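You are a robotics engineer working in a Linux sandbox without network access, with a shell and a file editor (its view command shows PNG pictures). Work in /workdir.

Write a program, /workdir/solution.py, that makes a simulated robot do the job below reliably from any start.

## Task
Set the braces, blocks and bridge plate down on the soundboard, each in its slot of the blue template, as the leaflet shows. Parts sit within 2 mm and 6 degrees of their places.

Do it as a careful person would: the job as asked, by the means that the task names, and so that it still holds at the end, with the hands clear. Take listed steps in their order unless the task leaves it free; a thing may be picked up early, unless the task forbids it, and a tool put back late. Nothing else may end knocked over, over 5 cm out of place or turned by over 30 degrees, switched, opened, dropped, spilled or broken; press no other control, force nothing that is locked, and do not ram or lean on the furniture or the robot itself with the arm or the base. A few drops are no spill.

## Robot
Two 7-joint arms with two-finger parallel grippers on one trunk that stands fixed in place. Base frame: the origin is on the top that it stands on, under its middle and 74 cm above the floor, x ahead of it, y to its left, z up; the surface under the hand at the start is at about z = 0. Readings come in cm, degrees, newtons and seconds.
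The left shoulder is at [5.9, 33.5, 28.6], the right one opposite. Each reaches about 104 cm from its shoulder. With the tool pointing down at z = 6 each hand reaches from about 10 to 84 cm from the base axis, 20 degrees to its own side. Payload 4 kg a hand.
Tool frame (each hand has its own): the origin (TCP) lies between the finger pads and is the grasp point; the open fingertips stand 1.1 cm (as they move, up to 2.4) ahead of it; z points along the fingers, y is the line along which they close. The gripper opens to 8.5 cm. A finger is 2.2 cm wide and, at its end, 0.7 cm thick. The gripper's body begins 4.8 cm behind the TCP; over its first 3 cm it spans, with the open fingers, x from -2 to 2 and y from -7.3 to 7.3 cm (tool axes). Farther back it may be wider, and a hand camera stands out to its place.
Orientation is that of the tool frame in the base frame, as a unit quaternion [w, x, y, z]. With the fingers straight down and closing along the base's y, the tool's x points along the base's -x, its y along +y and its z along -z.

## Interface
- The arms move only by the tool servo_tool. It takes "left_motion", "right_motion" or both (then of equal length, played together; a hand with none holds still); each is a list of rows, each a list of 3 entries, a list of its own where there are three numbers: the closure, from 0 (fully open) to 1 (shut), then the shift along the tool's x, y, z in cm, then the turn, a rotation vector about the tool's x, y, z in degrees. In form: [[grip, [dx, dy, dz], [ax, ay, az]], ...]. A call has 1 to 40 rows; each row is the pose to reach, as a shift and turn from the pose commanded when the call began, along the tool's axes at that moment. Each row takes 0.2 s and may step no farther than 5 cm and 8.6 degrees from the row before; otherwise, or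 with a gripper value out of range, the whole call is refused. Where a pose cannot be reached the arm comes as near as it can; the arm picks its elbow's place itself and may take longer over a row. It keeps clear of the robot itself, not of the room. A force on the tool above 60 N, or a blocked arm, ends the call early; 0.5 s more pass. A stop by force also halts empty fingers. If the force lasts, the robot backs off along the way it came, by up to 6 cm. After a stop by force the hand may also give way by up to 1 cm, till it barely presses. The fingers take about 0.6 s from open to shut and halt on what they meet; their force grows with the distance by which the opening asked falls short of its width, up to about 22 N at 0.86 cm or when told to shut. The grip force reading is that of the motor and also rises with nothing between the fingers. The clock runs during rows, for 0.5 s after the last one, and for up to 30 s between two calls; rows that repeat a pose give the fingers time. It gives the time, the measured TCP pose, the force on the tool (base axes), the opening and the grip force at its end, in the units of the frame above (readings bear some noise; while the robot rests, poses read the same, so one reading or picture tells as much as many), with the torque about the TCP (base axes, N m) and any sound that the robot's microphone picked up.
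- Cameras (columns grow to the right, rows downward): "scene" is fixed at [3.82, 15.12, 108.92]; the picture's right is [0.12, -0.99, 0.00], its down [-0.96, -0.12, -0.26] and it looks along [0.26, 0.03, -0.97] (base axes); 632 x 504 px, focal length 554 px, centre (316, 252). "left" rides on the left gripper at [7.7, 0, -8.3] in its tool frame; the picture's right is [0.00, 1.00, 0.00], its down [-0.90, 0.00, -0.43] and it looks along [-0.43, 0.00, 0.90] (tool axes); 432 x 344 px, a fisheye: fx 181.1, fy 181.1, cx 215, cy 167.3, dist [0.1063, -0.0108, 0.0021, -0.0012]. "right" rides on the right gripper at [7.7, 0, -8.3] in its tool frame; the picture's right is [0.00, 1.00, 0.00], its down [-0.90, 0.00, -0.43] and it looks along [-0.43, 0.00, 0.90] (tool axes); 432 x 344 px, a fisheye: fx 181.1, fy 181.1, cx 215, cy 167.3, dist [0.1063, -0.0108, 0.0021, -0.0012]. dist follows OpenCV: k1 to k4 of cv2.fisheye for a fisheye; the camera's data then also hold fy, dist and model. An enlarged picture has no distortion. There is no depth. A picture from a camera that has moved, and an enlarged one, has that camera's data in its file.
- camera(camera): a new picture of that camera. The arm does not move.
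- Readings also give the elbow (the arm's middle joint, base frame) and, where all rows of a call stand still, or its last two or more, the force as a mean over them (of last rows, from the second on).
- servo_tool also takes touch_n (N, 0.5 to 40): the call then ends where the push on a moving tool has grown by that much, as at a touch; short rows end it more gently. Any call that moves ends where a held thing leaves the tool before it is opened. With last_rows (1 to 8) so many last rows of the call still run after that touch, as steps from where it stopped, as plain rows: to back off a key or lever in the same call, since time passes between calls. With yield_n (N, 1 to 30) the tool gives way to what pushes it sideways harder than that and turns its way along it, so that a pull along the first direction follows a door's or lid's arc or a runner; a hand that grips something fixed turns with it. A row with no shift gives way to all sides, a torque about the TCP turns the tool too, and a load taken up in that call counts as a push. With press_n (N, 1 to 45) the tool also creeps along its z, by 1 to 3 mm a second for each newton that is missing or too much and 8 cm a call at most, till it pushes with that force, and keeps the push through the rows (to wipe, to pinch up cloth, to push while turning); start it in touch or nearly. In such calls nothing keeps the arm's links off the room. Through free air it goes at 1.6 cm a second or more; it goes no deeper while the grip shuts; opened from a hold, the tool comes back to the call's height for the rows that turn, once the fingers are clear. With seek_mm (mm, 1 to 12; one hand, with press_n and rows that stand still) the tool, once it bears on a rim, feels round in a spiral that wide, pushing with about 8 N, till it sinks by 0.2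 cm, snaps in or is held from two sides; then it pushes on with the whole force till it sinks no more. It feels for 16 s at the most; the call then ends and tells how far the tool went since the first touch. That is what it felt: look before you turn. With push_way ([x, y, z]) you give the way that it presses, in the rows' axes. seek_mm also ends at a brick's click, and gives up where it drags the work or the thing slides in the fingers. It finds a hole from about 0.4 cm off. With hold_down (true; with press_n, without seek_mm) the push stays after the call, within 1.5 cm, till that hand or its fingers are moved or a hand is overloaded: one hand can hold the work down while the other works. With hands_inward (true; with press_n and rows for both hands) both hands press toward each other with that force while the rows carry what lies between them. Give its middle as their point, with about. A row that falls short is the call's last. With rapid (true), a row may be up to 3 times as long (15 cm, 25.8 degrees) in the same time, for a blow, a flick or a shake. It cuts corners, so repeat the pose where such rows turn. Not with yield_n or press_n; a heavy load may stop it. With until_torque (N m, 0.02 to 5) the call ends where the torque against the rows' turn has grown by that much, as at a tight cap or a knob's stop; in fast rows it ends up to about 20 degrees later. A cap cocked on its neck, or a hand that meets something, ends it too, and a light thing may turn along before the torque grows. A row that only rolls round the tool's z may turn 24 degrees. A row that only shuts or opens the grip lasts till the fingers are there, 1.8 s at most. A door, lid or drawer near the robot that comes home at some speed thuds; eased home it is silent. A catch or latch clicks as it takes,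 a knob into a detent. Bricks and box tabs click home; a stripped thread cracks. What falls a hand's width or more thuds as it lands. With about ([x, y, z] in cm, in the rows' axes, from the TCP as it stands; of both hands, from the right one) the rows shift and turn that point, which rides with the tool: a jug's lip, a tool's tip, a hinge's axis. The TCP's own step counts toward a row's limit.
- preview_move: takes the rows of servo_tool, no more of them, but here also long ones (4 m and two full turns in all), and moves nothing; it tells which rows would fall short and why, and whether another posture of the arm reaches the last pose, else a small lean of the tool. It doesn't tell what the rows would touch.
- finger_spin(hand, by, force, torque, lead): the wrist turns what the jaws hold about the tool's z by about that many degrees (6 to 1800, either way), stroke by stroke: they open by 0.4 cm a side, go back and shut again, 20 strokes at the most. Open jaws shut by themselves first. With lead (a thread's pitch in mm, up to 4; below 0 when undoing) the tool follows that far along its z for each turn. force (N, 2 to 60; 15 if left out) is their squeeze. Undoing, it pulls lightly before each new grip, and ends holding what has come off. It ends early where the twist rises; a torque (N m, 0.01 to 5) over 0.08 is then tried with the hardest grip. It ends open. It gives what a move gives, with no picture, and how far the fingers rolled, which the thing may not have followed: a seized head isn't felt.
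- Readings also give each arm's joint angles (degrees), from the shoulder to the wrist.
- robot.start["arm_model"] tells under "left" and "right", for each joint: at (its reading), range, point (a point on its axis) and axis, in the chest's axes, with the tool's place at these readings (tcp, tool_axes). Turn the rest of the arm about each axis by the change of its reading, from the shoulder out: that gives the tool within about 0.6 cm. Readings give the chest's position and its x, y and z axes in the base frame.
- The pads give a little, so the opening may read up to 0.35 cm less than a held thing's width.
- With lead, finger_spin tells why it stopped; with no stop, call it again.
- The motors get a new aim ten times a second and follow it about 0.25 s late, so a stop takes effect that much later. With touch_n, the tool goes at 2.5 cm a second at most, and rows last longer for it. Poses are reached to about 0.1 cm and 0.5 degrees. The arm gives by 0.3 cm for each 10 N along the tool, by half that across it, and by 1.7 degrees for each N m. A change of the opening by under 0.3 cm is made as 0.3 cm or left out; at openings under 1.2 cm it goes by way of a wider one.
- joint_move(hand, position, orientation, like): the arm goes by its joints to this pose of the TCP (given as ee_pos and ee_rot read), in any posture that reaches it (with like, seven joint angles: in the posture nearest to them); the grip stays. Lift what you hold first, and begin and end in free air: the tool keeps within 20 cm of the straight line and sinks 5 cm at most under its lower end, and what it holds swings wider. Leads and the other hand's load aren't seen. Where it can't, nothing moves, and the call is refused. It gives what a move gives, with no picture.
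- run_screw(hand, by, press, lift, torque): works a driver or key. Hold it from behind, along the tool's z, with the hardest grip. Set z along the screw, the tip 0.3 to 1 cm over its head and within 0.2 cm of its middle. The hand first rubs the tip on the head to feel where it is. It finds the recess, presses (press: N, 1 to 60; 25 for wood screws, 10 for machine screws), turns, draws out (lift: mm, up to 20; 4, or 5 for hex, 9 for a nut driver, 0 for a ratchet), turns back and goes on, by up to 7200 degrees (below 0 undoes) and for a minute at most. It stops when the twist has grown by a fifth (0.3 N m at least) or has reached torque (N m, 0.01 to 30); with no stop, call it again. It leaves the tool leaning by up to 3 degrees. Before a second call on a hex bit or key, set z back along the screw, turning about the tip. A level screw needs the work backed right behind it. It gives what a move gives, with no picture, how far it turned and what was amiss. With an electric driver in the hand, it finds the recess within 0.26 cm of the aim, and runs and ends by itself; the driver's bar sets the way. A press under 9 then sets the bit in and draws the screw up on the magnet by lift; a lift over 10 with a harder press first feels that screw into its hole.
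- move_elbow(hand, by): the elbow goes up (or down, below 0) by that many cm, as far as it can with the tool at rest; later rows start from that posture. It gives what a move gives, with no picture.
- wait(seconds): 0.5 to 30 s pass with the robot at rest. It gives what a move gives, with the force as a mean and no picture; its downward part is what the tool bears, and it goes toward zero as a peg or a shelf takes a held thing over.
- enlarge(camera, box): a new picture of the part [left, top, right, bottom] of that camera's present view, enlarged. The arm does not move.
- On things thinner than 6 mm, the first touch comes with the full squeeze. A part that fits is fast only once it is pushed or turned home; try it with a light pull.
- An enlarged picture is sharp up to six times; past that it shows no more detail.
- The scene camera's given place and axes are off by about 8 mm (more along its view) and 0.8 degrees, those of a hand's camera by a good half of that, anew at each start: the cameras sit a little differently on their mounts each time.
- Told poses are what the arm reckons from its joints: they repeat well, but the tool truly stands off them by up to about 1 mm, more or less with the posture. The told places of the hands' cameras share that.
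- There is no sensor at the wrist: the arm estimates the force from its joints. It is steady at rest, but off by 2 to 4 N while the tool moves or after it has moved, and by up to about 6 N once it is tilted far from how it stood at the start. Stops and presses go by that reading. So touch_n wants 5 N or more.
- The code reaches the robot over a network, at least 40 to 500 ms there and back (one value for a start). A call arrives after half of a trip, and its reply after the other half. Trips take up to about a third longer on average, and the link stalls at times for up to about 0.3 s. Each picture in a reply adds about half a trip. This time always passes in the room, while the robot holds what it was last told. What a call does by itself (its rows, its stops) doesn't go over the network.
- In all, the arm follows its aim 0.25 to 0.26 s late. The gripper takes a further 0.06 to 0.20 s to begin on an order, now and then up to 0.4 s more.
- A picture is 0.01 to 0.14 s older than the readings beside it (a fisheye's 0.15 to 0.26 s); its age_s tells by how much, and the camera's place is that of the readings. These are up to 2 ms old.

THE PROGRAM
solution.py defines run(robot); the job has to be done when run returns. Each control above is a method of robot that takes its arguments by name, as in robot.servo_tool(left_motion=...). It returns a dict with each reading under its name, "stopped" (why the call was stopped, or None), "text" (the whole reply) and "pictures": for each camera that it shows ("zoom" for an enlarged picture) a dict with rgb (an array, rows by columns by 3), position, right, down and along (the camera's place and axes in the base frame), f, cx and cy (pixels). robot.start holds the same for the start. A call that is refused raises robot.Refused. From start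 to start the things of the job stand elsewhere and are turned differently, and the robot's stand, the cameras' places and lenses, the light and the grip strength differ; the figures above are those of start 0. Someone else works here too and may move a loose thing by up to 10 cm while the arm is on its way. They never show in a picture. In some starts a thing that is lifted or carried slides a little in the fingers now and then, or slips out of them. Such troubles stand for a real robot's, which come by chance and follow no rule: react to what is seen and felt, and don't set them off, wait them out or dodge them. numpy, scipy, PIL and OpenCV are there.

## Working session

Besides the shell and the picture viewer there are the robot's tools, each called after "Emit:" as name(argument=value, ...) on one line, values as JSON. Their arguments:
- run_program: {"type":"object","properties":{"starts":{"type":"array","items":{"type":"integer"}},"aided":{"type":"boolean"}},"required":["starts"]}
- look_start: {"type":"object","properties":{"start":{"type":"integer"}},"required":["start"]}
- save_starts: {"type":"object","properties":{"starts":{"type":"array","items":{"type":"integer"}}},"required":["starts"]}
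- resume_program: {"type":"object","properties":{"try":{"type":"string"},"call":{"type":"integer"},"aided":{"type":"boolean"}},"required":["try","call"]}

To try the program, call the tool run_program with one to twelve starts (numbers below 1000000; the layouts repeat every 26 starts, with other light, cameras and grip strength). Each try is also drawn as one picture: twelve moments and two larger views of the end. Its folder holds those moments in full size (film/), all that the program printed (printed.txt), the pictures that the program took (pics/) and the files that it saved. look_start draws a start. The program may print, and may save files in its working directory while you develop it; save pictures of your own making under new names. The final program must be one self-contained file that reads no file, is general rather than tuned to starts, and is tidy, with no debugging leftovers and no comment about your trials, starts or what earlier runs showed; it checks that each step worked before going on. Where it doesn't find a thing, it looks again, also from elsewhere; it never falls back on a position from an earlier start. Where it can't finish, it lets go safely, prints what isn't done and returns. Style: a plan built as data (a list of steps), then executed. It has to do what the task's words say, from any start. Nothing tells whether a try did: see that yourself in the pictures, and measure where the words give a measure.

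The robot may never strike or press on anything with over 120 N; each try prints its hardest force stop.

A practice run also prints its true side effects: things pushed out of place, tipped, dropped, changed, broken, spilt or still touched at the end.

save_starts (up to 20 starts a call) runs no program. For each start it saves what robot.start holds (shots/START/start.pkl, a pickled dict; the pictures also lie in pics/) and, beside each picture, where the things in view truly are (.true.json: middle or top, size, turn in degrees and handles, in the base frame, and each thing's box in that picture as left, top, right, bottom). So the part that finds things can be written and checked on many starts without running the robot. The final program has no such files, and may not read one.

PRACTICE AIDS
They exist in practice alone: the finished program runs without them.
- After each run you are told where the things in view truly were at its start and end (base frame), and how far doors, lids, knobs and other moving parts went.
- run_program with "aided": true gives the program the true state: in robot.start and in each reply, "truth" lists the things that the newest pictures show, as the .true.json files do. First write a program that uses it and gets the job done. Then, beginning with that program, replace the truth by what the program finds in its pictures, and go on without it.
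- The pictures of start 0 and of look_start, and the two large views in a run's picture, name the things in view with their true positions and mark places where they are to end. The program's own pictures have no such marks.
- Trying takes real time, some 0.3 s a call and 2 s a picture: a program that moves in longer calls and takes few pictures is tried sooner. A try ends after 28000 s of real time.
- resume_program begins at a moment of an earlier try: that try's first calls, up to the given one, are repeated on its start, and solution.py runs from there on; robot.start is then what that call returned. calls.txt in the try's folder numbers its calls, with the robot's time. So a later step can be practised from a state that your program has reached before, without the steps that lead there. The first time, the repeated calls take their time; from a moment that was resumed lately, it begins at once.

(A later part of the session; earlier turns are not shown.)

View /tmp/a.png

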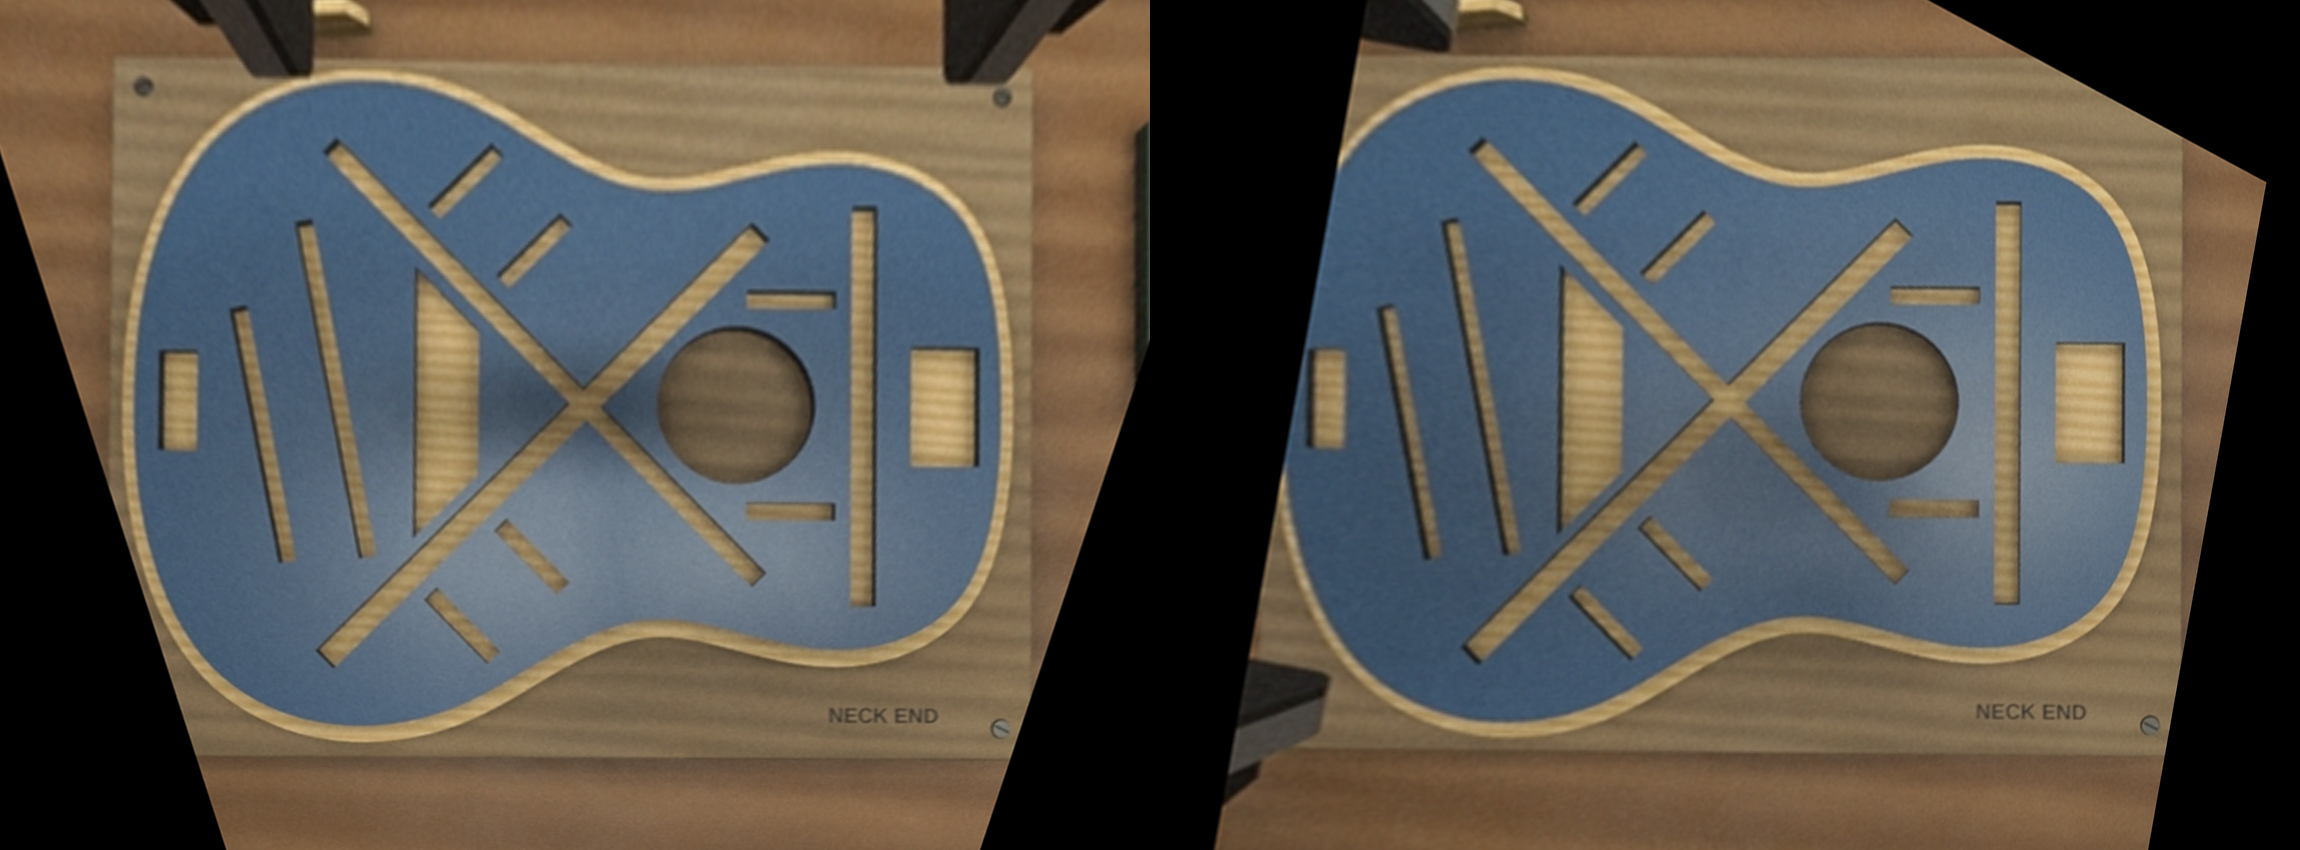

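View /tmp/b.png

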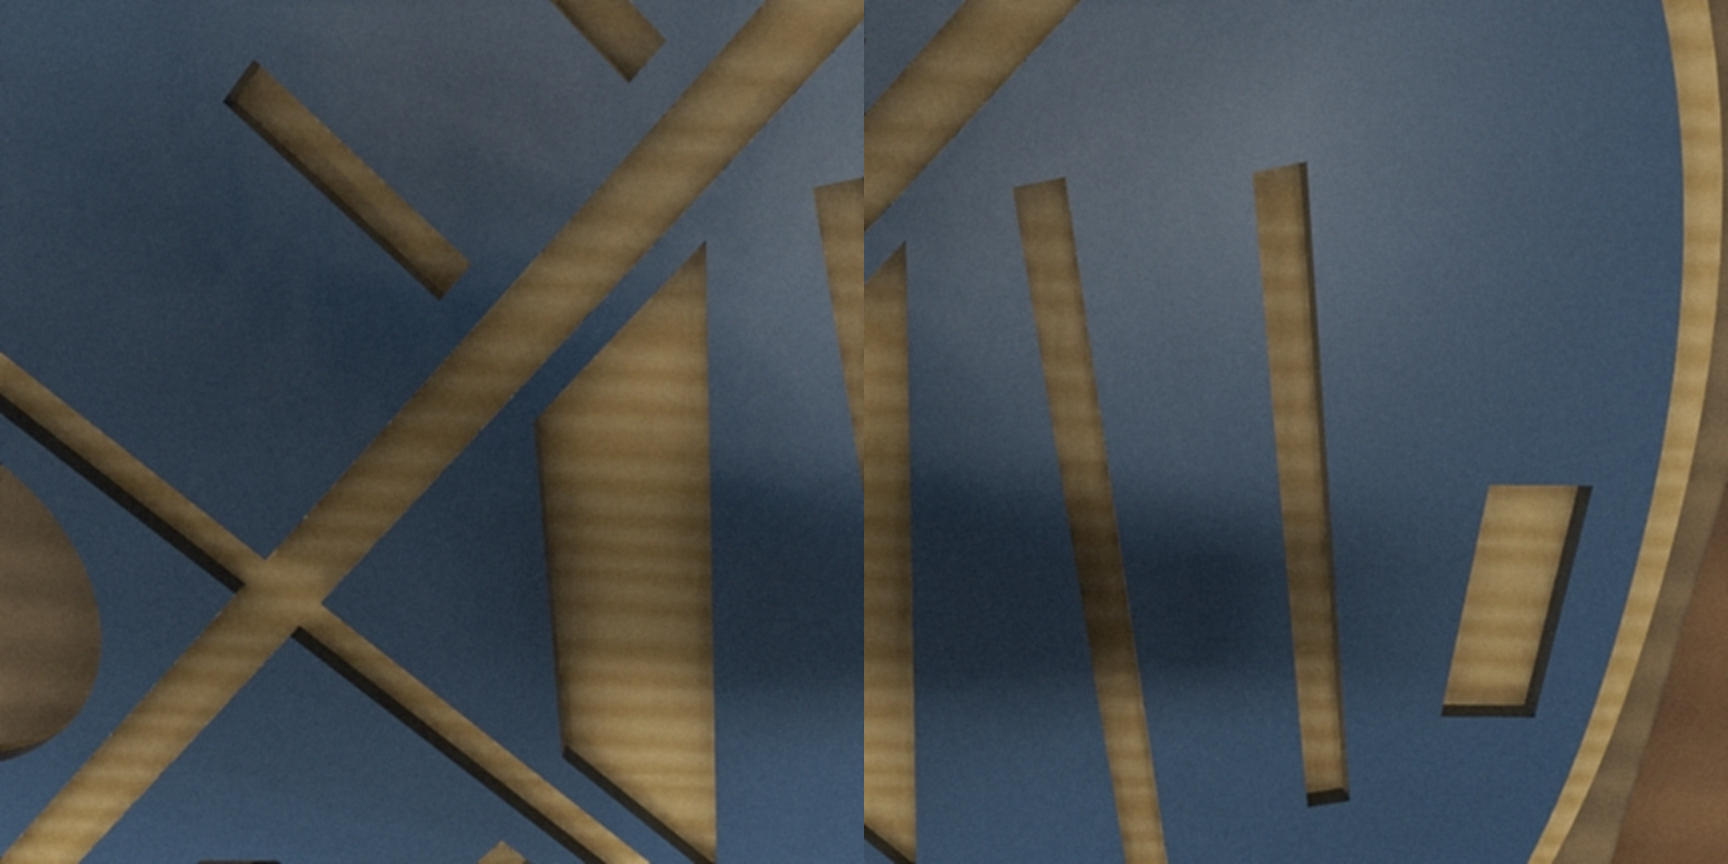

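```bash
cd /workdir; cat > dev/ba.py <<'E'
import pickle,numpy as np,cv2
from scipy.spatial.transform import Rotation as Rot
from scipy.optimize import least_squares
from scipy.ndimage import map_coordinates
np.set_printoptions(precision=3,suppress=True,linewidth=200)
log=pickle.load(open('runs/005_start0/log.pkl','rb'))
views=[(i//6,r['pictures']['zoom']) for i,r in enumerate(log) if 'zoom' in r['pictures']]
def px(a,b): 
    d=np.array([(a-585)*0.04,(403-b)*0.04]);t=np.radians(0.55)
    return np.array([[np.cos(t),-np.sin(t)],[np.sin(t),np.cos(t)]])@d*0.985
S={'wide':((326,657),(760,232),1.0),'slim':((331,147),(759,579),.8),'trans':((862,606),(864,207),1.0),'long':((367,556),(304,221),.7),'short':((288,561),(239,308),.7),
's1':((747,299),(836,300),.7),'s2':((746,510),(835,512),.7),'f1':((435,212),(498,150),.7),'f2':((503,282),(567,220),.7),'f3':((502,524),(564,588),.7),'f4':((430,594),(493,658),.7),
'neck':((944,466),(945,348),2.7),'tail':((178,450),(179,351),1.5)}
names=list(S);sl=[]
for n,(a,b,w) in S.items():
    a,b=px(*a),px(*b);sl.append([*(a+b)/2,np.degrees(np.arctan2(*(b-a)[::-1])),np.linalg.norm(b-a),w])
sl=np.array(sl);plate=np.array([px(414,538),px(479,475),px(480,329),px(416,267)]);hole=np.array([*px(736,405),3.1])
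def unpack(x):
    i=0;o=[]
    for n in (65,8,3,4,6,8*6):
        o.append(x[i:i+n]);i+=n
    return o
x0=np.r_[sl.ravel(),plate.ravel(),hole,[52-403*.04,22-585*.04,-90.55,1.7],np.zeros(6),np.zeros(48)]
def samples(x):
    sl,pl,ho,*_=unpack(x);P=[];N=[]
    polys=[]
    for k,(u,v,a,L,W) in enumerate(sl.reshape(-1,5)):
        d=np.array([np.cos(np.radians(a)),np.sin(np.radians(a))]);n=np.array([-d[1],d[0]])
        polys.append([np.array([u,v])+d*L/2*s+n*W/2*t for s,t in((-1,-1),(1,-1),(1,1),(-1,1))])
    polys.append(pl.reshape(4,2))
    for k,p in enumerate(polys):
        for j in range(4):
            a,b=p[j],p[(j+1)%4];m=CNT.setdefault((k,j),max(3,int(np.linalg.norm(b-a)/0.3)))
            L=LEN.setdefault((k,j),np.linalg.norm(b-a));e=(0.18 if k<13 else .4)/L
            t=np.linspace(e,1-e,m)[:,None];P.append(a+(b-a)*t);d=(b-a)/np.linalg.norm(b-a);N.append(np.tile([d[1],-d[0]],(m,1)))
    t=np.linspace(0,2*np.pi,40,endpoint=False);c=np.c_[np.cos(t),np.sin(t)];P.append(ho[:2]+ho[2]*c);N.append(c)
    return np.vstack(P),np.vstack(N)
CNT={};LEN={}
def cam(x,k,p):
    *_,m,pv=unpack(x);pv=pv.reshape(8,6)[k]
    R=np.c_[p['right'],p['down'],p['along']];R=Rot.from_matrix(R).as_matrix()
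    return p['position']+R@m[:3]+pv[:3],Rot.from_rotvec(np.radians(pv[3:])).as_matrix()@R@Rot.from_rotvec(np.radians(m[3:])).as_matrix()
def world(x,P):
    b=unpack(x)[3];a=np.radians(b[2]);R=np.array([[np.cos(a),-np.sin(a)],[np.sin(a),np.cos(a)]])
    return np.c_[P@R.T+b[:2],np.full(len(P),b[3])]
def proj(x,k,p,W):
    c,R=cam(x,k,p);d=(W-c)@R
    return d[:,:2]/d[:,2:]*p['f']+[p['cx'],p['cy']]
def measure(x,reach):
    P,N=samples(x);keep=np.linalg.norm(P,axis=1)>0.9
    M=[]
    for k,p in views:
        W=world(x,P);a=proj(x,k,p,W);t=proj(x,k,p,world(x,P+0.01*np.c_[-N[:,1],N[:,0]]))-a;t/=np.linalg.norm(t,axis=1)[:,None]
        n=np.c_[t[:,1],-t[:,0]];o=proj(x,k,p,world(x,P+0.01*N))-a;sc=(n*o).sum(1)/0.01;n*=np.sign(sc)[:,None];sc=abs(sc)
        low=(proj(x,k,p,W-[0,0,.3])-a);wall=-(low*n).sum(1)/sc
        s=np.linspace(-reach,reach,41)
        pts=a[:,None]+n[:,None]*(s[None,:,None]*sc[:,None,None])
        ok=keep&(pts.min((1,2))>2)&(pts.max((1,2))<429)
        img=p['rgb'].astype('f4');c=0
        for dt in(-1,0,1):
            q=(pts+t[:,None]*dt*1.2).astype('f4');c=c+cv2.remap(img,q[...,0],q[...,1],cv2.INTER_LINEAR)/3
        g=c[...,2]-0.55*c[...,0]
        hi=g[:,-8:].mean(1);lo=g[:,:8].mean(1)
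        ok&=(hi-lo>20)&(c[:,-8:,2].mean(1)>c[:,-8:,0].mean(1)*1.1)
        f=(g-lo[:,None])/np.maximum(hi-lo,1)[:,None]
        idx=40-np.argmax(f[:,::-1]<0.5,axis=1);idx=np.clip(idx,0,39);r=np.arange(len(f))
        e=s[idx]+(0.5-f[r,idx])/(f[r,idx+1]-f[r,idx]+1e-9)*(s[1]-s[0])
        ok&=abs(e)<reach*0.75
        M.append((np.where(ok)[0],(a+n*(e*sc)[:,None])[ok],n[ok],sc[ok],wall[ok]))
    return M
def res(x,M,free):
    P,N=samples(x);W=world(x,P);o=[]
    for (k,p),(i,q,n,sc,wall) in zip(views,M):
        o.append(((proj(x,k,p,W[i])-q)*n).sum(1)/0.3*np.where(wall>0.01,0.4,1)*0.3)
    *_,m,pv=unpack(x);pv=pv.reshape(8,6)
    o+= [(pv[:,:3]/0.04).ravel(),(pv[:,3:]/0.08).ravel(),m[:3]/.3,m[3:]/.4]
    s=x[:65].reshape(-1,5)
    for k in(0,1): 
        a=np.radians(s[k,2]);o.append([(-np.sin(a)*s[k,0]+np.cos(a)*s[k,1])*1e3])
    o.append([(s[0,2]+s[1,2])*1e2])
    o.append((x-x0)[:76]*free)
    return np.concatenate(o)
x=x0.copy()
for reach,free in((0.6,100),(0.4,30),(0.3,1),(0.22,0.1),(0.2,.1)):
    M=measure(x,reach)
    r=least_squares(res,x,args=(M,free),loss='soft_l1',max_nfev=6);x=r.x
    print(reach,sum(len(m[0]) for m in M),np.sqrt(np.mean(r.fun**2)),unpack(x)[3],unpack(x)[4])
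sl,pl,ho,b,m,pv=unpack(x)
for n,s in zip(names,sl.reshape(-1,5)):print(n,s)
print(pl.reshape(4,2),ho,pv.reshape(8,6))
P,N=samples(x);W=world(x,P);E=[];WL=[]
for (k,p),(i,q,n,sc,wall) in zip(views,M):
    e=((proj(x,k,p,W[i])-q)*n).sum(1);E.append(e/sc);WL.append(wall)
E=np.concatenate(E);WL=np.concatenate(WL)
for a,b in((-1,-.1),(-.1,0),(0,.03),(.03,.1),(.1,1)):
    k=(WL>a)&(WL<=b);print(a,b,k.sum(),np.median(E[k]),np.std(E[k]))
pickle.dump(x,open('/tmp/ba.pkl','wb'))
E
time python3 dev/ba.py
```

```text
0.6 11865 1.5692618378031786 [ 35.784  -1.228 -90.538   1.868] [ 0.235 -0.08   0.149 -0.013  0.024  0.009]
0.4 13836 0.7218161268450738 [ 35.792  -1.24  -90.524   1.856] [ 0.217 -0.085  0.133 -0.035 -0.019  0.008]
0.3 14115 0.7145808776390649 [ 35.792  -1.24  -90.524   1.856] [ 0.217 -0.085  0.133 -0.035 -0.019  0.008]
0.22 14198 0.6987232881025763 [ 35.792  -1.24  -90.524   1.856] [ 0.217 -0.085  0.133 -0.035 -0.019  0.008]
0.2 14180 0.6699632396187406 [ 35.792  -1.24  -90.524   1.856] [ 0.217 -0.085  0.133 -0.035 -0.019  0.008]
wide [-1.634 -1.654 45.011 23.94   0.998]
slim [ -1.611   1.548 -44.774  23.961   0.778]
trans [10.973 -0.034 90.248 15.728  0.995]
long [ -9.793   0.463 101.213  13.439   0.696]
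short [-12.617  -1.356 101.512  10.155   0.704]
s1 [ 8.095  4.164 -0.094  3.508  0.698]
s2 [ 8.117 -4.2   -0.736  3.516  0.681]
f1 [-4.784  8.717 45.092  3.486  0.688]
f2 [-2.071  6.005 44.641  3.514  0.687]
f3 [ -2.042  -6.065 -45.358   3.512   0.678]
f4 [ -4.755  -8.799 -44.901   3.537   0.694]
neck [14.192 -0.019 90.065  4.676  2.699]
tail [-15.984  -0.054  89.972   3.903   1.514]
[[-6.701 -5.382]
 [-4.198 -2.876]
 [-4.215  2.864]
 [-6.734  5.289]] [ 5.931 -0.021  3.119] [[ 0.018 -0.05   0.024 -0.034 -0.012 -0.   ]
 [ 0.022 -0.04   0.044 -0.001 -0.014  0.003]
 [ 0.004 -0.026 -0.016 -0.026  0.006 -0.002]
 [ 0.001 -0.013  0.01   0.018  0.007 -0.006]
 [ 0.059  0.121  0.02   0.033 -0.021 -0.008]
 [-0.074 -0.014 -0.036 -0.011  0.024  0.011]
 [-0.058 -0.07  -0.062 -0.021  0.017 -0.012]
 [ 0.114 -0.06  -0.136 -0.01  -0.022 -0.001]]
-1 -0.1 1840 -0.009093200266359305 0.023813465183434294
-0.1 0 4570 -0.0003782958351079031 0.023322193326170967
0 0.03 2102 -0.0013959902524960592 0.027488581748934395
0.03 0.1 3211 -0.009495886564255129 0.024231348778631295
0.1 1 2457 0.01802547886967518 0.038378498793856644
real	0m10.276s
user	0m11.895s
sys	0m0.441s
```

```bash
cd /workdir; python3 - <<'E'
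s=open('dev/ba.py').read()
s=s.replace("""    r=least_squares(res,x,args=(M,free),loss='soft_l1',max_nfev=6);x=r.x
    print(reach,sum(len(m[0]) for m in M),np.sqrt(np.mean(r.fun**2)),unpack(x)[3],unpack(x)[4])""",
"""    nm=sum(len(m[0]) for m in M)
    r=res(x,M,free);J=np.array([(res(x+1e-5*e,M,free)-r)/1e-5 for e in np.eye(len(x))]).T
    for it in range(6):
        r=res(x,M,free);w=np.ones(len(r));w[:nm]=1/(1+(r[:nm]/(2*np.median(abs(r[:nm]))))**2)
        x=x-np.linalg.solve(J.T@(J*w[:,None]),J.T@(w*r))
    print(reach,nm,np.median(abs(r[:nm])),unpack(x)[3],unpack(x)[4])""").replace("(0.2,.1))","(0.2,.1),(0.15,.1),(0.15,.1))")
open('dev/ba.py','w').write(s)
E
time python3 dev/ba.py
```

```text
0.6 11865 0.1525474499899604 [ 35.716  -1.159 -90.211   2.054] [ 0.393 -0.145 -0.088 -0.351 -0.29  -0.381]
0.4 14006 0.08544462297730854 [ 35.723  -1.177 -90.142   2.079] [ 0.394 -0.176 -0.095 -0.443 -0.3   -0.428]
0.3 14175 0.05924313134830244 [ 35.726  -1.188 -90.129   2.198] [ 0.389 -0.168 -0.08  -0.474 -0.302 -0.425]
0.22 14317 0.054806662296375826 [ 35.726  -1.188 -90.129   2.201] [ 0.388 -0.169 -0.081 -0.477 -0.301 -0.425]
0.2 14335 0.05314019571916703 [ 35.726  -1.188 -90.129   2.201] [ 0.388 -0.169 -0.081 -0.475 -0.301 -0.425]
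0.15 14284 0.04711460999215643 [ 35.725  -1.189 -90.13    2.202] [ 0.388 -0.168 -0.08  -0.471 -0.303 -0.423]
0.15 14278 0.047112571392170996 [ 35.725  -1.189 -90.13    2.201] [ 0.388 -0.167 -0.08  -0.468 -0.303 -0.423]
wide [-1.598 -1.599 45.006 23.88   0.994]
slim [ -1.601   1.601 -45.006  23.879   0.795]
trans [10.918  0.004 89.971 15.719  0.991]
long [ -9.711   0.499 101.313  13.366   0.688]
short [-12.513  -1.303 101.552  10.106   0.686]
s1 [8.064 4.162 0.012 3.496 0.69 ]
s2 [ 8.062 -4.155  0.012  3.493  0.692]
f1 [-4.727  8.696 45.008  3.491  0.686]
f2 [-2.024  5.992 45.04   3.497  0.692]
f3 [ -2.023  -5.988 -44.992   3.494   0.689]
f4 [ -4.725  -8.691 -44.946   3.496   0.689]
neck [14.123 -0.001 90.017  4.702  2.691]
tail [-15.815  -0.004  90.096   3.898   1.491]
[[-6.655 -5.32 ]
 [-4.159 -2.824]
 [-4.159  2.827]
 [-6.657  5.32 ]] [ 5.908 -0.001  3.096] [[-0.008 -0.009  0.004 -0.023 -0.003  0.   ]
 [ 0.007 -0.016  0.008 -0.01  -0.012 -0.001]
 [-0.017  0.007 -0.015  0.007  0.032  0.015]
 [-0.001  0.002 -0.008  0.032  0.015  0.025]
 [ 0.042  0.021  0.027  0.037 -0.056 -0.023]
 [ 0.001 -0.007  0.029  0.019 -0.015 -0.012]
 [-0.026 -0.008 -0.04  -0.034  0.047  0.005]
 [ 0.002  0.009 -0.005  0.022  0.026  0.001]]
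-1 -0.1 1879 0.0006454451401924819 0.0049191572261312565
-0.1 0 4709 -0.00013195840136350444 0.005257324128852304
0 0.03 2009 -0.00085165116050217 0.0065002446399831035
0.03 0.1 3213 -0.0016660316148083751 0.00820992783930631
0.1 1 2468 0.005776297181046506 0.009215029426896702
real	0m7.656s
user	0m8.854s
sys	0m0.132s
```

```bash
cd /workdir; cat > dev/top.py <<'E'
import pickle,numpy as np,cv2,json,sys
def proj(p,P):
    d=P-p['position']
    x,y,z=d@p['right'],d@p['down'],d@p['along']
    if p.get('model')=='fisheye':
        r=np.hypot(x,y);th=np.arctan2(r,z);k=p['dist'];td=th*(1+k[0]*th**2+k[1]*th**4+k[2]*th**6+k[3]*th**8)
        return p['cx']+p['f']*x/r*td,p['cy']+p['f']*y/r*td
    return p['cx']+p['f']*x/z,p['cy']+p['f']*y/z
res=0.2
xs=np.arange(90,-30,-res);ys=np.arange(100,-25,-res)
X,Y=np.meshgrid(xs,ys,indexing='ij')
out=[]
for s,c in [(0,'scene'),(0,'left'),(7,'scene'),(2,'scene'),(4,'scene'),(23,'scene')]:
    p=pickle.load(open(f'shots/{s}/start.pkl','rb'))['pictures'][c]
    u,v=proj(p,np.stack([X,Y,X*0],-1))
    im=cv2.remap(p['rgb'],u.astype('f4'),v.astype('f4'),cv2.INTER_CUBIC)[:,:,::-1].copy()
    for x in range(-20,90,10): 
        cv2.line(im,(0,int((90-x)/res)),(1000,int((90-x)/res)),(0,200,0),1);cv2.putText(im,str(x),(0,int((90-x)/res)),0,.4,(0,255,255))
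    for y in range(-20,100,10): 
        cv2.line(im,(int((100-y)/res),0),(int((100-y)/res),1000),(0,200,0),1);cv2.putText(im,str(y),(int((100-y)/res),10),0,.4,(0,255,255))
    out.append(im)
cv2.imwrite('/tmp/a.png',np.vstack([np.hstack(out[:3]),np.hstack(out[3:])]))
E
python3 dev/top.py
```

```text
(no output)
```

View /tmp/a.png

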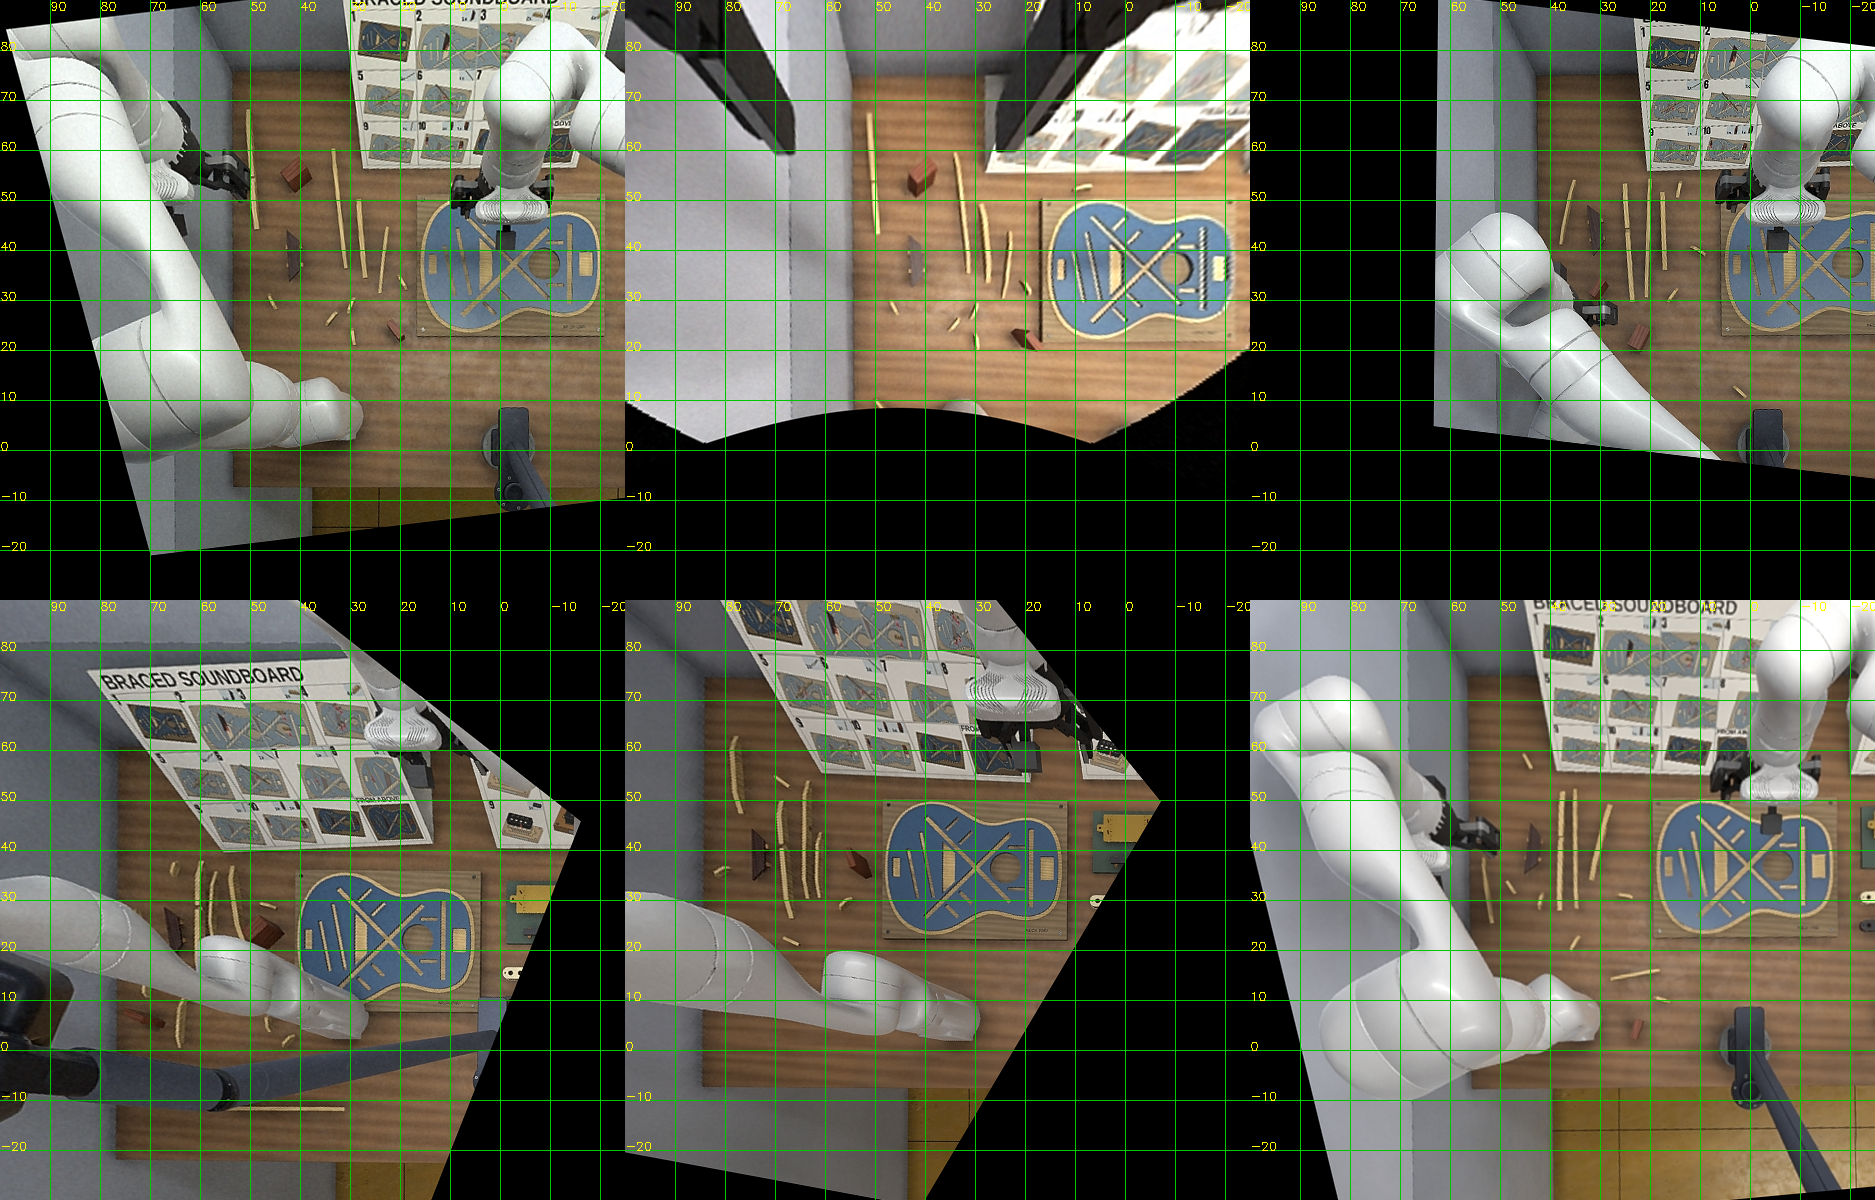

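```bash
cd /workdir; cat > dev/kin.py <<'E'
import numpy as np
from scipy.spatial.transform import Rotation as Rot
def rot(v):
    v=np.asarray(v,float);a=np.linalg.norm(v)
    if a<1e-12: return np.eye(3)
    x,y,z=v/a;K=np.array([[0,-z,y],[z,0,-x],[-y,x,0]]);a=np.radians(a)
    return np.eye(3)+np.sin(a)*K+(1-np.cos(a))*K@K
def rv(R): return Rot.from_matrix(R).as_rotvec(degrees=True)
DOWN=np.diag([-1.,1,-1])
def Rt(yaw,pitch=0,roll=0): return rot([0,0,yaw])@DOWN@rot([roll,0,0])@rot([0,pitch,0])
def quat(R):
    x,y,z,w=Rot.from_matrix(R).as_quat();return [float(w),float(x),float(y),float(z)]
def mat(q): return Rot.from_quat([*q[1:],q[0]]).as_matrix()
class Kin:
    def __init__(s,start,hand):
        m=start['arm_model'][hand];c=np.array(start['chest position'])
        s.at=np.array(m['at']);s.pt=np.array(m['point'])+c;s.ax=np.array(m['axis']);s.ax/=np.linalg.norm(s.ax,axis=1)[:,None]
        s.tcp=np.array(m['tcp'])+c;s.R=Rot.from_matrix(np.array(m['tool_axes']).T).as_matrix();s.lim=np.array(m['range'])
    def fk(s,q):
        R=np.eye(3);t=np.zeros(3);P=[];A=[]
        for i in range(7):
            P.append(R@s.pt[i]+t);A.append(R@s.ax[i])
            r=rot(s.ax[i]*(q[i]-s.at[i]));t=t+R@(s.pt[i]-r@s.pt[i]);R=R@r
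        return R@s.tcp+t,R@s.R,np.array(P),np.array(A)
    def ik(s,p,R,q0,free=[0,1,3,4,5,6]):
        q=np.array(q0,float)
        for i in range(60):
            a,B,P,A=s.fk(q);e=np.r_[p-a,np.radians(rv(R@B.T))*30]
            if np.linalg.norm(e)<.01: return (q+180)%360-180
            J=np.c_[np.cross(A,a-P),A*30].T[:,free]
            d=np.degrees(J.T@np.linalg.solve(J@J.T+np.eye(6),e));q[free]+=d*min(1,25/abs(d).max())
        return None
    def solve(s,p,R):
        w=np.array(p)-31*R[:,2]-s.pt[0];h=np.degrees(np.arctan2(w[1],w[0]))
        q=np.array([h*s.ax[0][2],25,0,100,0,55,0.])
        B=s.fk(q)[1];d=B.T@R;best=None
        for q7 in (0,90,180,-90):
            q[6]=q7;e=np.linalg.norm(rv(R@s.fk(q)[1].T))
            if best is None or e<best[0]:best=(e,q7)
        q[6]=best[1]
        return s.ik(np.array(p),R,q)
E
cat > solution.py <<'E'
import numpy as np, sys, pickle
sys.path.insert(0,'/workdir/dev')
from kin import *
np.set_printoptions(precision=3,suppress=True,linewidth=200)
def run(robot):
    K={h:Kin(robot.start,h) for h in('left','right')}
    log=[]
    def go(h,p,R):
        q=K[h].solve(np.array(p,float),R)
        r=robot.joint_move(hand=h,position=list(map(float,p)),orientation=quat(R),like=list(map(float,q)))
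        print(h,p,q,r[h+'_joint angles'],r['clock'],r['stopped'])
        return r
    def shots(h,boxes):
        for b in boxes: log.append(robot.enlarge(camera=h,box=b)['pictures']['zoom'])
    go('left',[30,45,35],Rt(150))
    # side views by the right hand
    for p,R in [([42,19,9],Rt(90,-10)),([50,24,9],Rt(90,-10)),([36,28,9],Rt(90,-10)),([48,38,10],Rt(90,-10)),([27,22,9],Rt(90,-10))]:
        go('right',p,R); robot.wait(seconds=.5)
        log.append(robot.camera(camera='right')['pictures']['right'])
        shots('right',[[140,70,290,220],[175,130,255,210],[90,100,215,225],[215,100,340,225]])
    go('right',[35,0,15],Rt(90))
    def pose():
        p=robot.camera(camera='right')['pictures']['right']
        return p['position'],np.c_[p['right'],p['down'],p['along']]
    r=robot.wait(seconds=1)
    p0,R0=pose(); T=Rt(90)
    for d,a in [((0,0,0),0),((.03,0,0),0),((.03,0,0),0),((-.03,0,0),0),((0,.03,0),0),((0,.03,0),0),((0,-.1,0),0),((0,0,0),.1),((0,0,0),.1),((0,0,0),-.2),((0,0,2),0),((0,0,0),0),((0,0,.2),0),((0,0,-2.2),0),((0,0,0),0)]:
        r=robot.servo_tool(right_motion=[[0,list(d),[0,0,a]]])
        p,R=pose()
        print(d,a,r['right_ee_pos'],r['right_ee_rot'],T.T@(p-p0),T.T@rv(R@R0.T),r['right_force'],r['clock'])
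    pickle.dump(log,open('log.pkl','wb'))
E
python3 - <<'E'
import sys,pickle;sys.path.insert(0,'dev')
from kin import *
np.set_printoptions(precision=1,suppress=True,linewidth=200)
st=pickle.load(open('shots/0/start.pkl','rb'))
for h in('left','right'):
    k=Kin(st,h)
    print(k.fk(np.zeros(7)))
    for y in (0,90,150,-90): print(h,y,k.solve(np.array([35,10,10.]),Rt(y)))
print(Rt(90,-10))
E
```

```text
(array([  6. ,  32.8, 133.1]), array([[-1., -0., -0.],
       [ 0., -1.,  0.],
       [-0.,  0.,  1.]]), array([[  6. ,  33. ,  15.8],
       [  6. ,  33.5,  28.6],
       [  6. ,  34.2,  49.6],
       [  6. ,  33.5,  70.7],
       [  6. ,  32.9,  91.5],
       [  6. ,  32.9, 102.1],
       [  6. ,  32.8, 118.9]]), array([[ 0.,  0., -1.],
       [-0.,  1.,  0.],
       [ 0.,  0.,  1.],
       [-0.,  1.,  0.],
       [ 0., -0.,  1.],
       [ 0.,  1., -0.],
       [-0.,  0.,  1.]]))
left 0 [ 38.2  26.1   0.  117.9  -0.   36.  141.8]
left 90 [ 38.2  26.1   0.  117.9  -0.   36.   51.8]
left 150 [ 38.2  26.1   0.  117.9   0.   36.   -8.2]
left -90 [  38.2   26.1    0.   117.9   -0.    36.  -128.2]
(array([  6. , -32.9, 133.1]), array([[-1.,  0., -0.],
       [-0., -1.,  0.],
       [-0.,  0.,  1.]]), array([[  6. , -33. ,  15.8],
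       [  6. , -33.6,  28.6],
       [  6. , -34.2,  49.6],
       [  6. , -33.6,  70.7],
       [  6. , -32.9,  91.5],
       [  6. , -32.9, 102.1],
       [  6. , -32.9, 118.9]]), array([[ 0.,  0.,  1.],
       [-0.,  1.,  0.],
       [ 0.,  0., -1.],
       [-0.,  1., -0.],
       [-0.,  0., -1.],
       [-0.,  1.,  0.],
       [ 0., -0., -1.]]))
right 0 [ 55.9  40.5   0.   88.2   0.   51.3 124.1]
right 90 [  55.9   40.5    0.    88.2    0.    51.3 -145.9]
right 150 [ 55.9  40.5   0.   88.2   0.   51.3 -85.9]
right -90 [55.9 40.5  0.  88.2  0.  51.3 34.1]
[[-0.  -1.   0. ]
 [-1.   0.   0.2]
 [-0.2  0.  -1. ]]
```

```bash
cd /workdir; sed -i "s/go('left',\[30,45,35\],Rt(150))/go('left',[22,43,45],Rt(150))/" solution.py
```

```text
(no output)
```

Emit:
run_program(starts=[0])

```text
start 0: the program crashed; ended at 34 s after 22 calls; force stops 0; side effects: none; picture: runs/006_start0/film.png
truly, at the start (base frame, cm): wide cross brace middle [54.9, 50.4, 0.8], turned -176.0 degrees; slim cross brace middle [47.1, 33.1, 0.8], turned 6.0 degrees; transverse bar middle [41.2, 28.7, 0.9], turned 5.0 degrees; long tone bar middle [36.9, 24.3, 0.7], turned -6.0 degrees; short tone bar middle [7.1, 46.7, 0.7], turned -133.0 degrees; short brace middle [51.7, 9.5, 0.7], turned 95.0 degrees; short brace middle [21.8, 30.3, 0.7], turned -173.0 degrees; short brace middle [25.2, 34.7, 0.7], turned -39.0 degrees; short brace middle [28.7, 46.5, 0.7], turned 26.0 degrees; short brace middle [32.5, 20.7, 0.7], turned 29.0 degrees; short brace middle [27.9, 30.7, 0.7], turned -22.0 degrees; neck block middle [52.8, 41.1, 2.5], turned 39.0 degrees; tail block middle [22.5, 21.7, 2.5], turned -53.0 degrees; bridge plate middle [37.7, 42.0, 1.1], turned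 -87.0 degrees; leaflet middle [64.6, 7.4, 13.3], turned -90.0 degrees; plate rest middle [37.7, 42.0, 0.4], turned -87.0 degrees
truly, at the end (base frame, cm): wide cross brace middle [54.9, 50.4, 0.8], turned -176.0 degrees; slim cross brace middle [47.1, 33.1, 0.8], turned 6.0 degrees; transverse bar middle [41.2, 28.7, 0.9], turned 5.0 degrees; long tone bar middle [36.9, 24.3, 0.7], turned -6.0 degrees; short tone bar middle [7.1, 46.7, 0.7], turned -133.0 degrees; short brace middle [51.7, 9.5, 0.7], turned 95.0 degrees; short brace middle [21.8, 30.3, 0.7], turned -173.0 degrees; short brace middle [25.2, 34.7, 0.7], turned -39.0 degrees; short brace middle [28.7, 46.5, 0.7], turned 26.0 degrees; short brace middle [32.5, 20.7, 0.7], turned 29.0 degrees; short brace middle [27.9, 30.7, 0.7], turned -22.0 degrees; neck block middle [52.8, 41.1, 2.5], turned 39.0 degrees; tail block middle [22.5, 21.7, 2.5], turned -53.0 degrees; bridge plate middle [37.7, 42.0, 1.1], turned -87.0 degrees; plate rest middle [37.7, 42.0, 0.4], turned -87.0 degrees; leaflet middle [64.6, 7.4, 13.3], turned -90.0 degrees
left [22, 43, 45] [-32.496 -16.272   0.     93.49    0.002 102.783  62.495] [-32.6, -16.3, -0.1, 93.5, -0.1, 102.7, 62.5] 11.7 None
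right [42, 19, 9] [  52.221   49.652    0.      71.732   -7.869   50.954 -137.672] [53.5, 49.6, 2.5, 71.7, -10.0, 51.3, -136.2] 25.9 None
right [50, 24, 9] [  49.467   62.984    0.      42.219   -7.021   67.32  -137.183] [49.3, 63.2, -0.7, 41.7, -6.2, 67.7, -137.5] 29.4 None
right [36, 28, 9] [  61.561   55.335    0.      59.215   -5.67    56.772 -148.815] [62.1, 55.3, 1.1, 59.1, -6.5, 57.0, -148.4] 32.5 None
Traceback (most recent call last):
  File "solution.py", line 18, in run
    go('right',p,R); robot.wait(seconds=.5)
    ~~^^^^^^^^^^^^^
  File "solution.py", line 10, in go
    r=robot.joint_move(hand=h,position=list(map(float,p)),orientation=quat(R),like=list(map(float,q)))
                                                                                        ~~~^^^^^^^^^
TypeError: 'NoneType' object is not iterable
```

```bash
cd /workdir; sed -i "s/,(\[48,38,10\],Rt(90,-10)),/,/" solution.py; python3 - <<'E'
s=open('/workdir/solution.py').read()
s=s.replace("    pickle.dump","""    go('right',[30,-20,25],Rt(90))
    for p,R in [([52,43,12],Rt(90,-5)),([39,38,9],Rt(90,-5)),([37,41,9],Rt(10,0))]:
        go('left',p,R); robot.wait(seconds=.5)
        log.append(robot.camera(camera='left')['pictures']['left'])
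        shots('left',[[140,70,290,220],[175,130,255,210],[90,100,215,225],[215,100,340,225]])
    pickle.dump""")
open('/workdir/solution.py','w').write(s)
E
```

```text
(no output)
```

Emit:
run_program(starts=[0], aided=true)

```text
start 0: the program ran to its end; ended at 78 s after 84 calls; force stops 0; side effects: none; picture: runs/007_start0/film.png
truly, at the start (base frame, cm): wide cross brace middle [54.9, 50.4, 0.8], turned -176.0 degrees; slim cross brace middle [47.1, 33.1, 0.8], turned 6.0 degrees; transverse bar middle [41.2, 28.7, 0.9], turned 5.0 degrees; long tone bar middle [36.9, 24.3, 0.7], turned -6.0 degrees; short tone bar middle [7.1, 46.7, 0.7], turned -133.0 degrees; short brace middle [51.7, 9.5, 0.7], turned 95.0 degrees; short brace middle [21.8, 30.3, 0.7], turned -173.0 degrees; short brace middle [25.2, 34.7, 0.7], turned -39.0 degrees; short brace middle [28.7, 46.5, 0.7], turned 26.0 degrees; short brace middle [32.5, 20.7, 0.7], turned 29.0 degrees; short brace middle [27.9, 30.7, 0.7], turned -22.0 degrees; neck block middle [52.8, 41.1, 2.5], turned 39.0 degrees; tail block middle [22.5, 21.7, 2.5], turned -53.0 degrees; bridge plate middle [37.7, 42.0, 1.1], turned -87.0 degrees; leaflet middle [64.6, 7.4, 13.3], turned -90.0 degrees; plate rest middle [37.7, 42.0, 0.4], turned -87.0 degrees
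truly, at the end (base frame, cm): wide cross brace middle [54.9, 50.4, 0.8], turned -176.0 degrees; slim cross brace middle [47.1, 33.1, 0.8], turned 6.0 degrees; transverse bar middle [41.2, 28.7, 0.9], turned 5.0 degrees; long tone bar middle [36.9, 24.3, 0.7], turned -6.0 degrees; short tone bar middle [7.1, 46.7, 0.7], turned -133.0 degrees; short brace middle [51.7, 9.5, 0.7], turned 95.0 degrees; short brace middle [21.8, 30.3, 0.7], turned -173.0 degrees; short brace middle [25.2, 34.7, 0.7], turned -39.0 degrees; short brace middle [28.7, 46.5, 0.7], turned 26.0 degrees; short brace middle [32.5, 20.7, 0.7], turned 29.0 degrees; short brace middle [27.9, 30.7, 0.7], turned -22.0 degrees; neck block middle [52.8, 41.1, 2.5], turned 39.0 degrees; tail block middle [22.5, 21.7, 2.5], turned -53.0 degrees; bridge plate middle [37.7, 42.0, 1.1], turned -87.0 degrees; plate rest middle [37.7, 42.0, 0.4], turned -87.0 degrees; cream coil middle [29.5, -28.2, 0.7], turned -90.0 degrees
4, 1.4, 101.9, -1.2, 50.4, -137.4] 38.8 None
(0, 0, 0) 0 [35.0, 0.01, 15.01] [0.0, -0.707, 0.708, -0.001] [ 0.    0.   -0.01] [ 0.007 -0.01  -0.001] [0.4, 0.4, 0.1] 41.2
(0.03, 0, 0) 0 [35.0, 0.01, 15.01] [0.0, -0.707, 0.708, -0.001] [0. 0. 0.] [ 0.007 -0.005 -0.004] [0.4, 0.4, 0.0] 42.0
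(0.03, 0, 0) 0 [35.0, -0.1, 15.02] [0.0, -0.707, 0.708, -0.001] [ 0.13 -0.01 -0.02] [ 0.007 -0.01   0.035] [-0.1, 0.1, 0.1] 42.9
(-0.03, 0, 0) 0 [34.99, 0.0, 15.03] [0.0, -0.707, 0.708, -0.001] [-0.01  0.   -0.05] [ 0.032 -0.003  0.002] [0.0, -0.2, 0.1] 43.7
(0, 0.03, 0) 0 [34.99, -0.02, 15.01] [0.0, -0.707, 0.708, -0.001] [ 0.    0.   -0.03] [0.022 0.002 0.012] [-0.1, -0.3, 0.0] 44.6
(0, 0.03, 0) 0 [34.91, -0.0, 14.99] [0.0, -0.707, 0.708, -0.001] [ 0.02  0.06 -0.02] [ 0.034 -0.028 -0.002] [0.6, -0.4, 0.8] 45.4
(0, -0.1, 0) 0 [35.07, -0.01, 15.02] [0.0, -0.707, 0.708, -0.001] [ 0.01 -0.08 -0.02] [ 0.011 -0.023  0.031] [-0.8, -0.8, 0.8] 46.2
(0, 0, 0) 0.1 [35.05, -0.01, 15.01] [0.0, -0.707, 0.708, -0.001] [ 0.01 -0.07 -0.01] [ 0.011 -0.018  0.019] [-0.9, -0.7, 0.8] 47.1
(0, 0, 0) 0.1 [35.05, -0.01, 15.01] [0.0, -0.707, 0.708, -0.001] [ 0.01 -0.07 -0.02] [ 0.016 -0.023  0.02 ] [-0.9, -0.7, 0.8] 47.9
(0, 0, 0) -0.2 [35.06, -0.01, 15.01] [0.0, -0.707, 0.708, -0.001] [ 0.01 -0.07 -0.02] [ 0.016 -0.023  0.02 ] [-0.9, -0.7, 0.8] 48.8
(0, 0, 2) 0 [35.04, -0.03, 12.98] [-0.001, -0.707, 0.708, 0.0] [ 0.03 -0.04  2.  ] [-0.012  0.026  0.012] [1.2, 1.0, 0.9] 49.6
(0, 0, 0) 0 [35.03, -0.04, 12.99] [0.0, -0.707, 0.708, -0.001] [ 0.03 -0.04  1.98] [ 0.019 -0.005  0.011] [1.3, 1.1, 1.0] 50.4
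(0, 0, 0.2) 0 [35.05, -0.03, 12.79] [0.0, -0.707, 0.708, -0.001] [ 0.03 -0.06  2.2 ] [-0.008  0.008  0.008] [0.9, -0.1, 2.0] 51.3
(0, 0, -2.2) 0 [35.03, -0.07, 15.01] [0.0, -0.707, 0.708, -0.001] [ 0.07 -0.04 -0.01] [ 0.046 -0.031 -0.003] [0.9, -0.1, -0.6] 52.1
(0, 0, 0) 0 [35.04, -0.06, 14.99] [0.0, -0.707, 0.708, -0.001] [ 0.06 -0.05  0.01] [0.017 0.    0.002] [1.0, 0.0, -0.6] 53.0
right [30, -20, 25] [  28.21    -0.657    0.     118.593    0.002   62.069 -118.215] [32.0, -0.9, 4.0, 118.8, -0.1, 61.9, -117.8] 55.0 None
left [52, 43, 12] [-9.208 33.306  0.    98.425  6.684 47.658 94.731] [-9.3, 33.4, -0.4, 98.1, 7.1, 48.2, 94.2] 58.6 None
left [39, 38, 9] [ -4.252  24.167   0.    125.559   9.923  30.277  85.68 ] [-4.1, 24.2, 0.0, 125.4, 10.0, 30.6, 85.4] 62.0 None
left [37, 41, 9] [ -14.746   23.092    0.     127.373   -0.002   29.536 -175.25 ] [-7.1, 23.2, 9.5, 127.4, -7.1, 30.1, -167.7] 77.0 None
```

```bash
cd /workdir; cat > dev/mont.py <<'E'
import sys,glob,cv2,numpy as np
def mont(ims,cols,path,scale=1):
    H=max(i.shape[0] for i in ims);W=max(i.shape[1] for i in ims)
    rows=-(-len(ims)//cols);o=np.zeros((rows*H,cols*W,3),np.uint8)
    for k,i in enumerate(ims): o[k//cols*H:k//cols*H+i.shape[0],k%cols*W:k%cols*W+i.shape[1]]=i
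    cv2.imwrite(path,cv2.resize(o,None,fx=scale,fy=scale,interpolation=cv2.INTER_CUBIC if scale>1 else cv2.INTER_AREA))
if __name__=='__main__':
    # mont.py rundir cols scale n1 n2 ...
    d=glob.glob(f'/workdir/runs/{sys.argv[1]}*')[0];ims=[]
    allf=sorted(glob.glob(d+'/pics/*.png'),key=lambda f:int(f.split('/')[-1].split('_')[0]))
    for a in sys.argv[4:]:
        lo,hi=(a.split('-')+[a])[:2]
        for f in allf:
            n=int(f.split('/')[-1].split('_')[0])
            if int(lo)<=n<=int(hi):
                im=cv2.imread(f);cv2.putText(im,str(n),(4,16),0,.5,(0,255,255));ims.append(im)
    mont(ims,int(sys.argv[2]),'/tmp/a.png',float(sys.argv[3]))
E
python3 dev/mont.py 007 5 0.9 4-8 11-15 25-29
```

```text
(no output)
```

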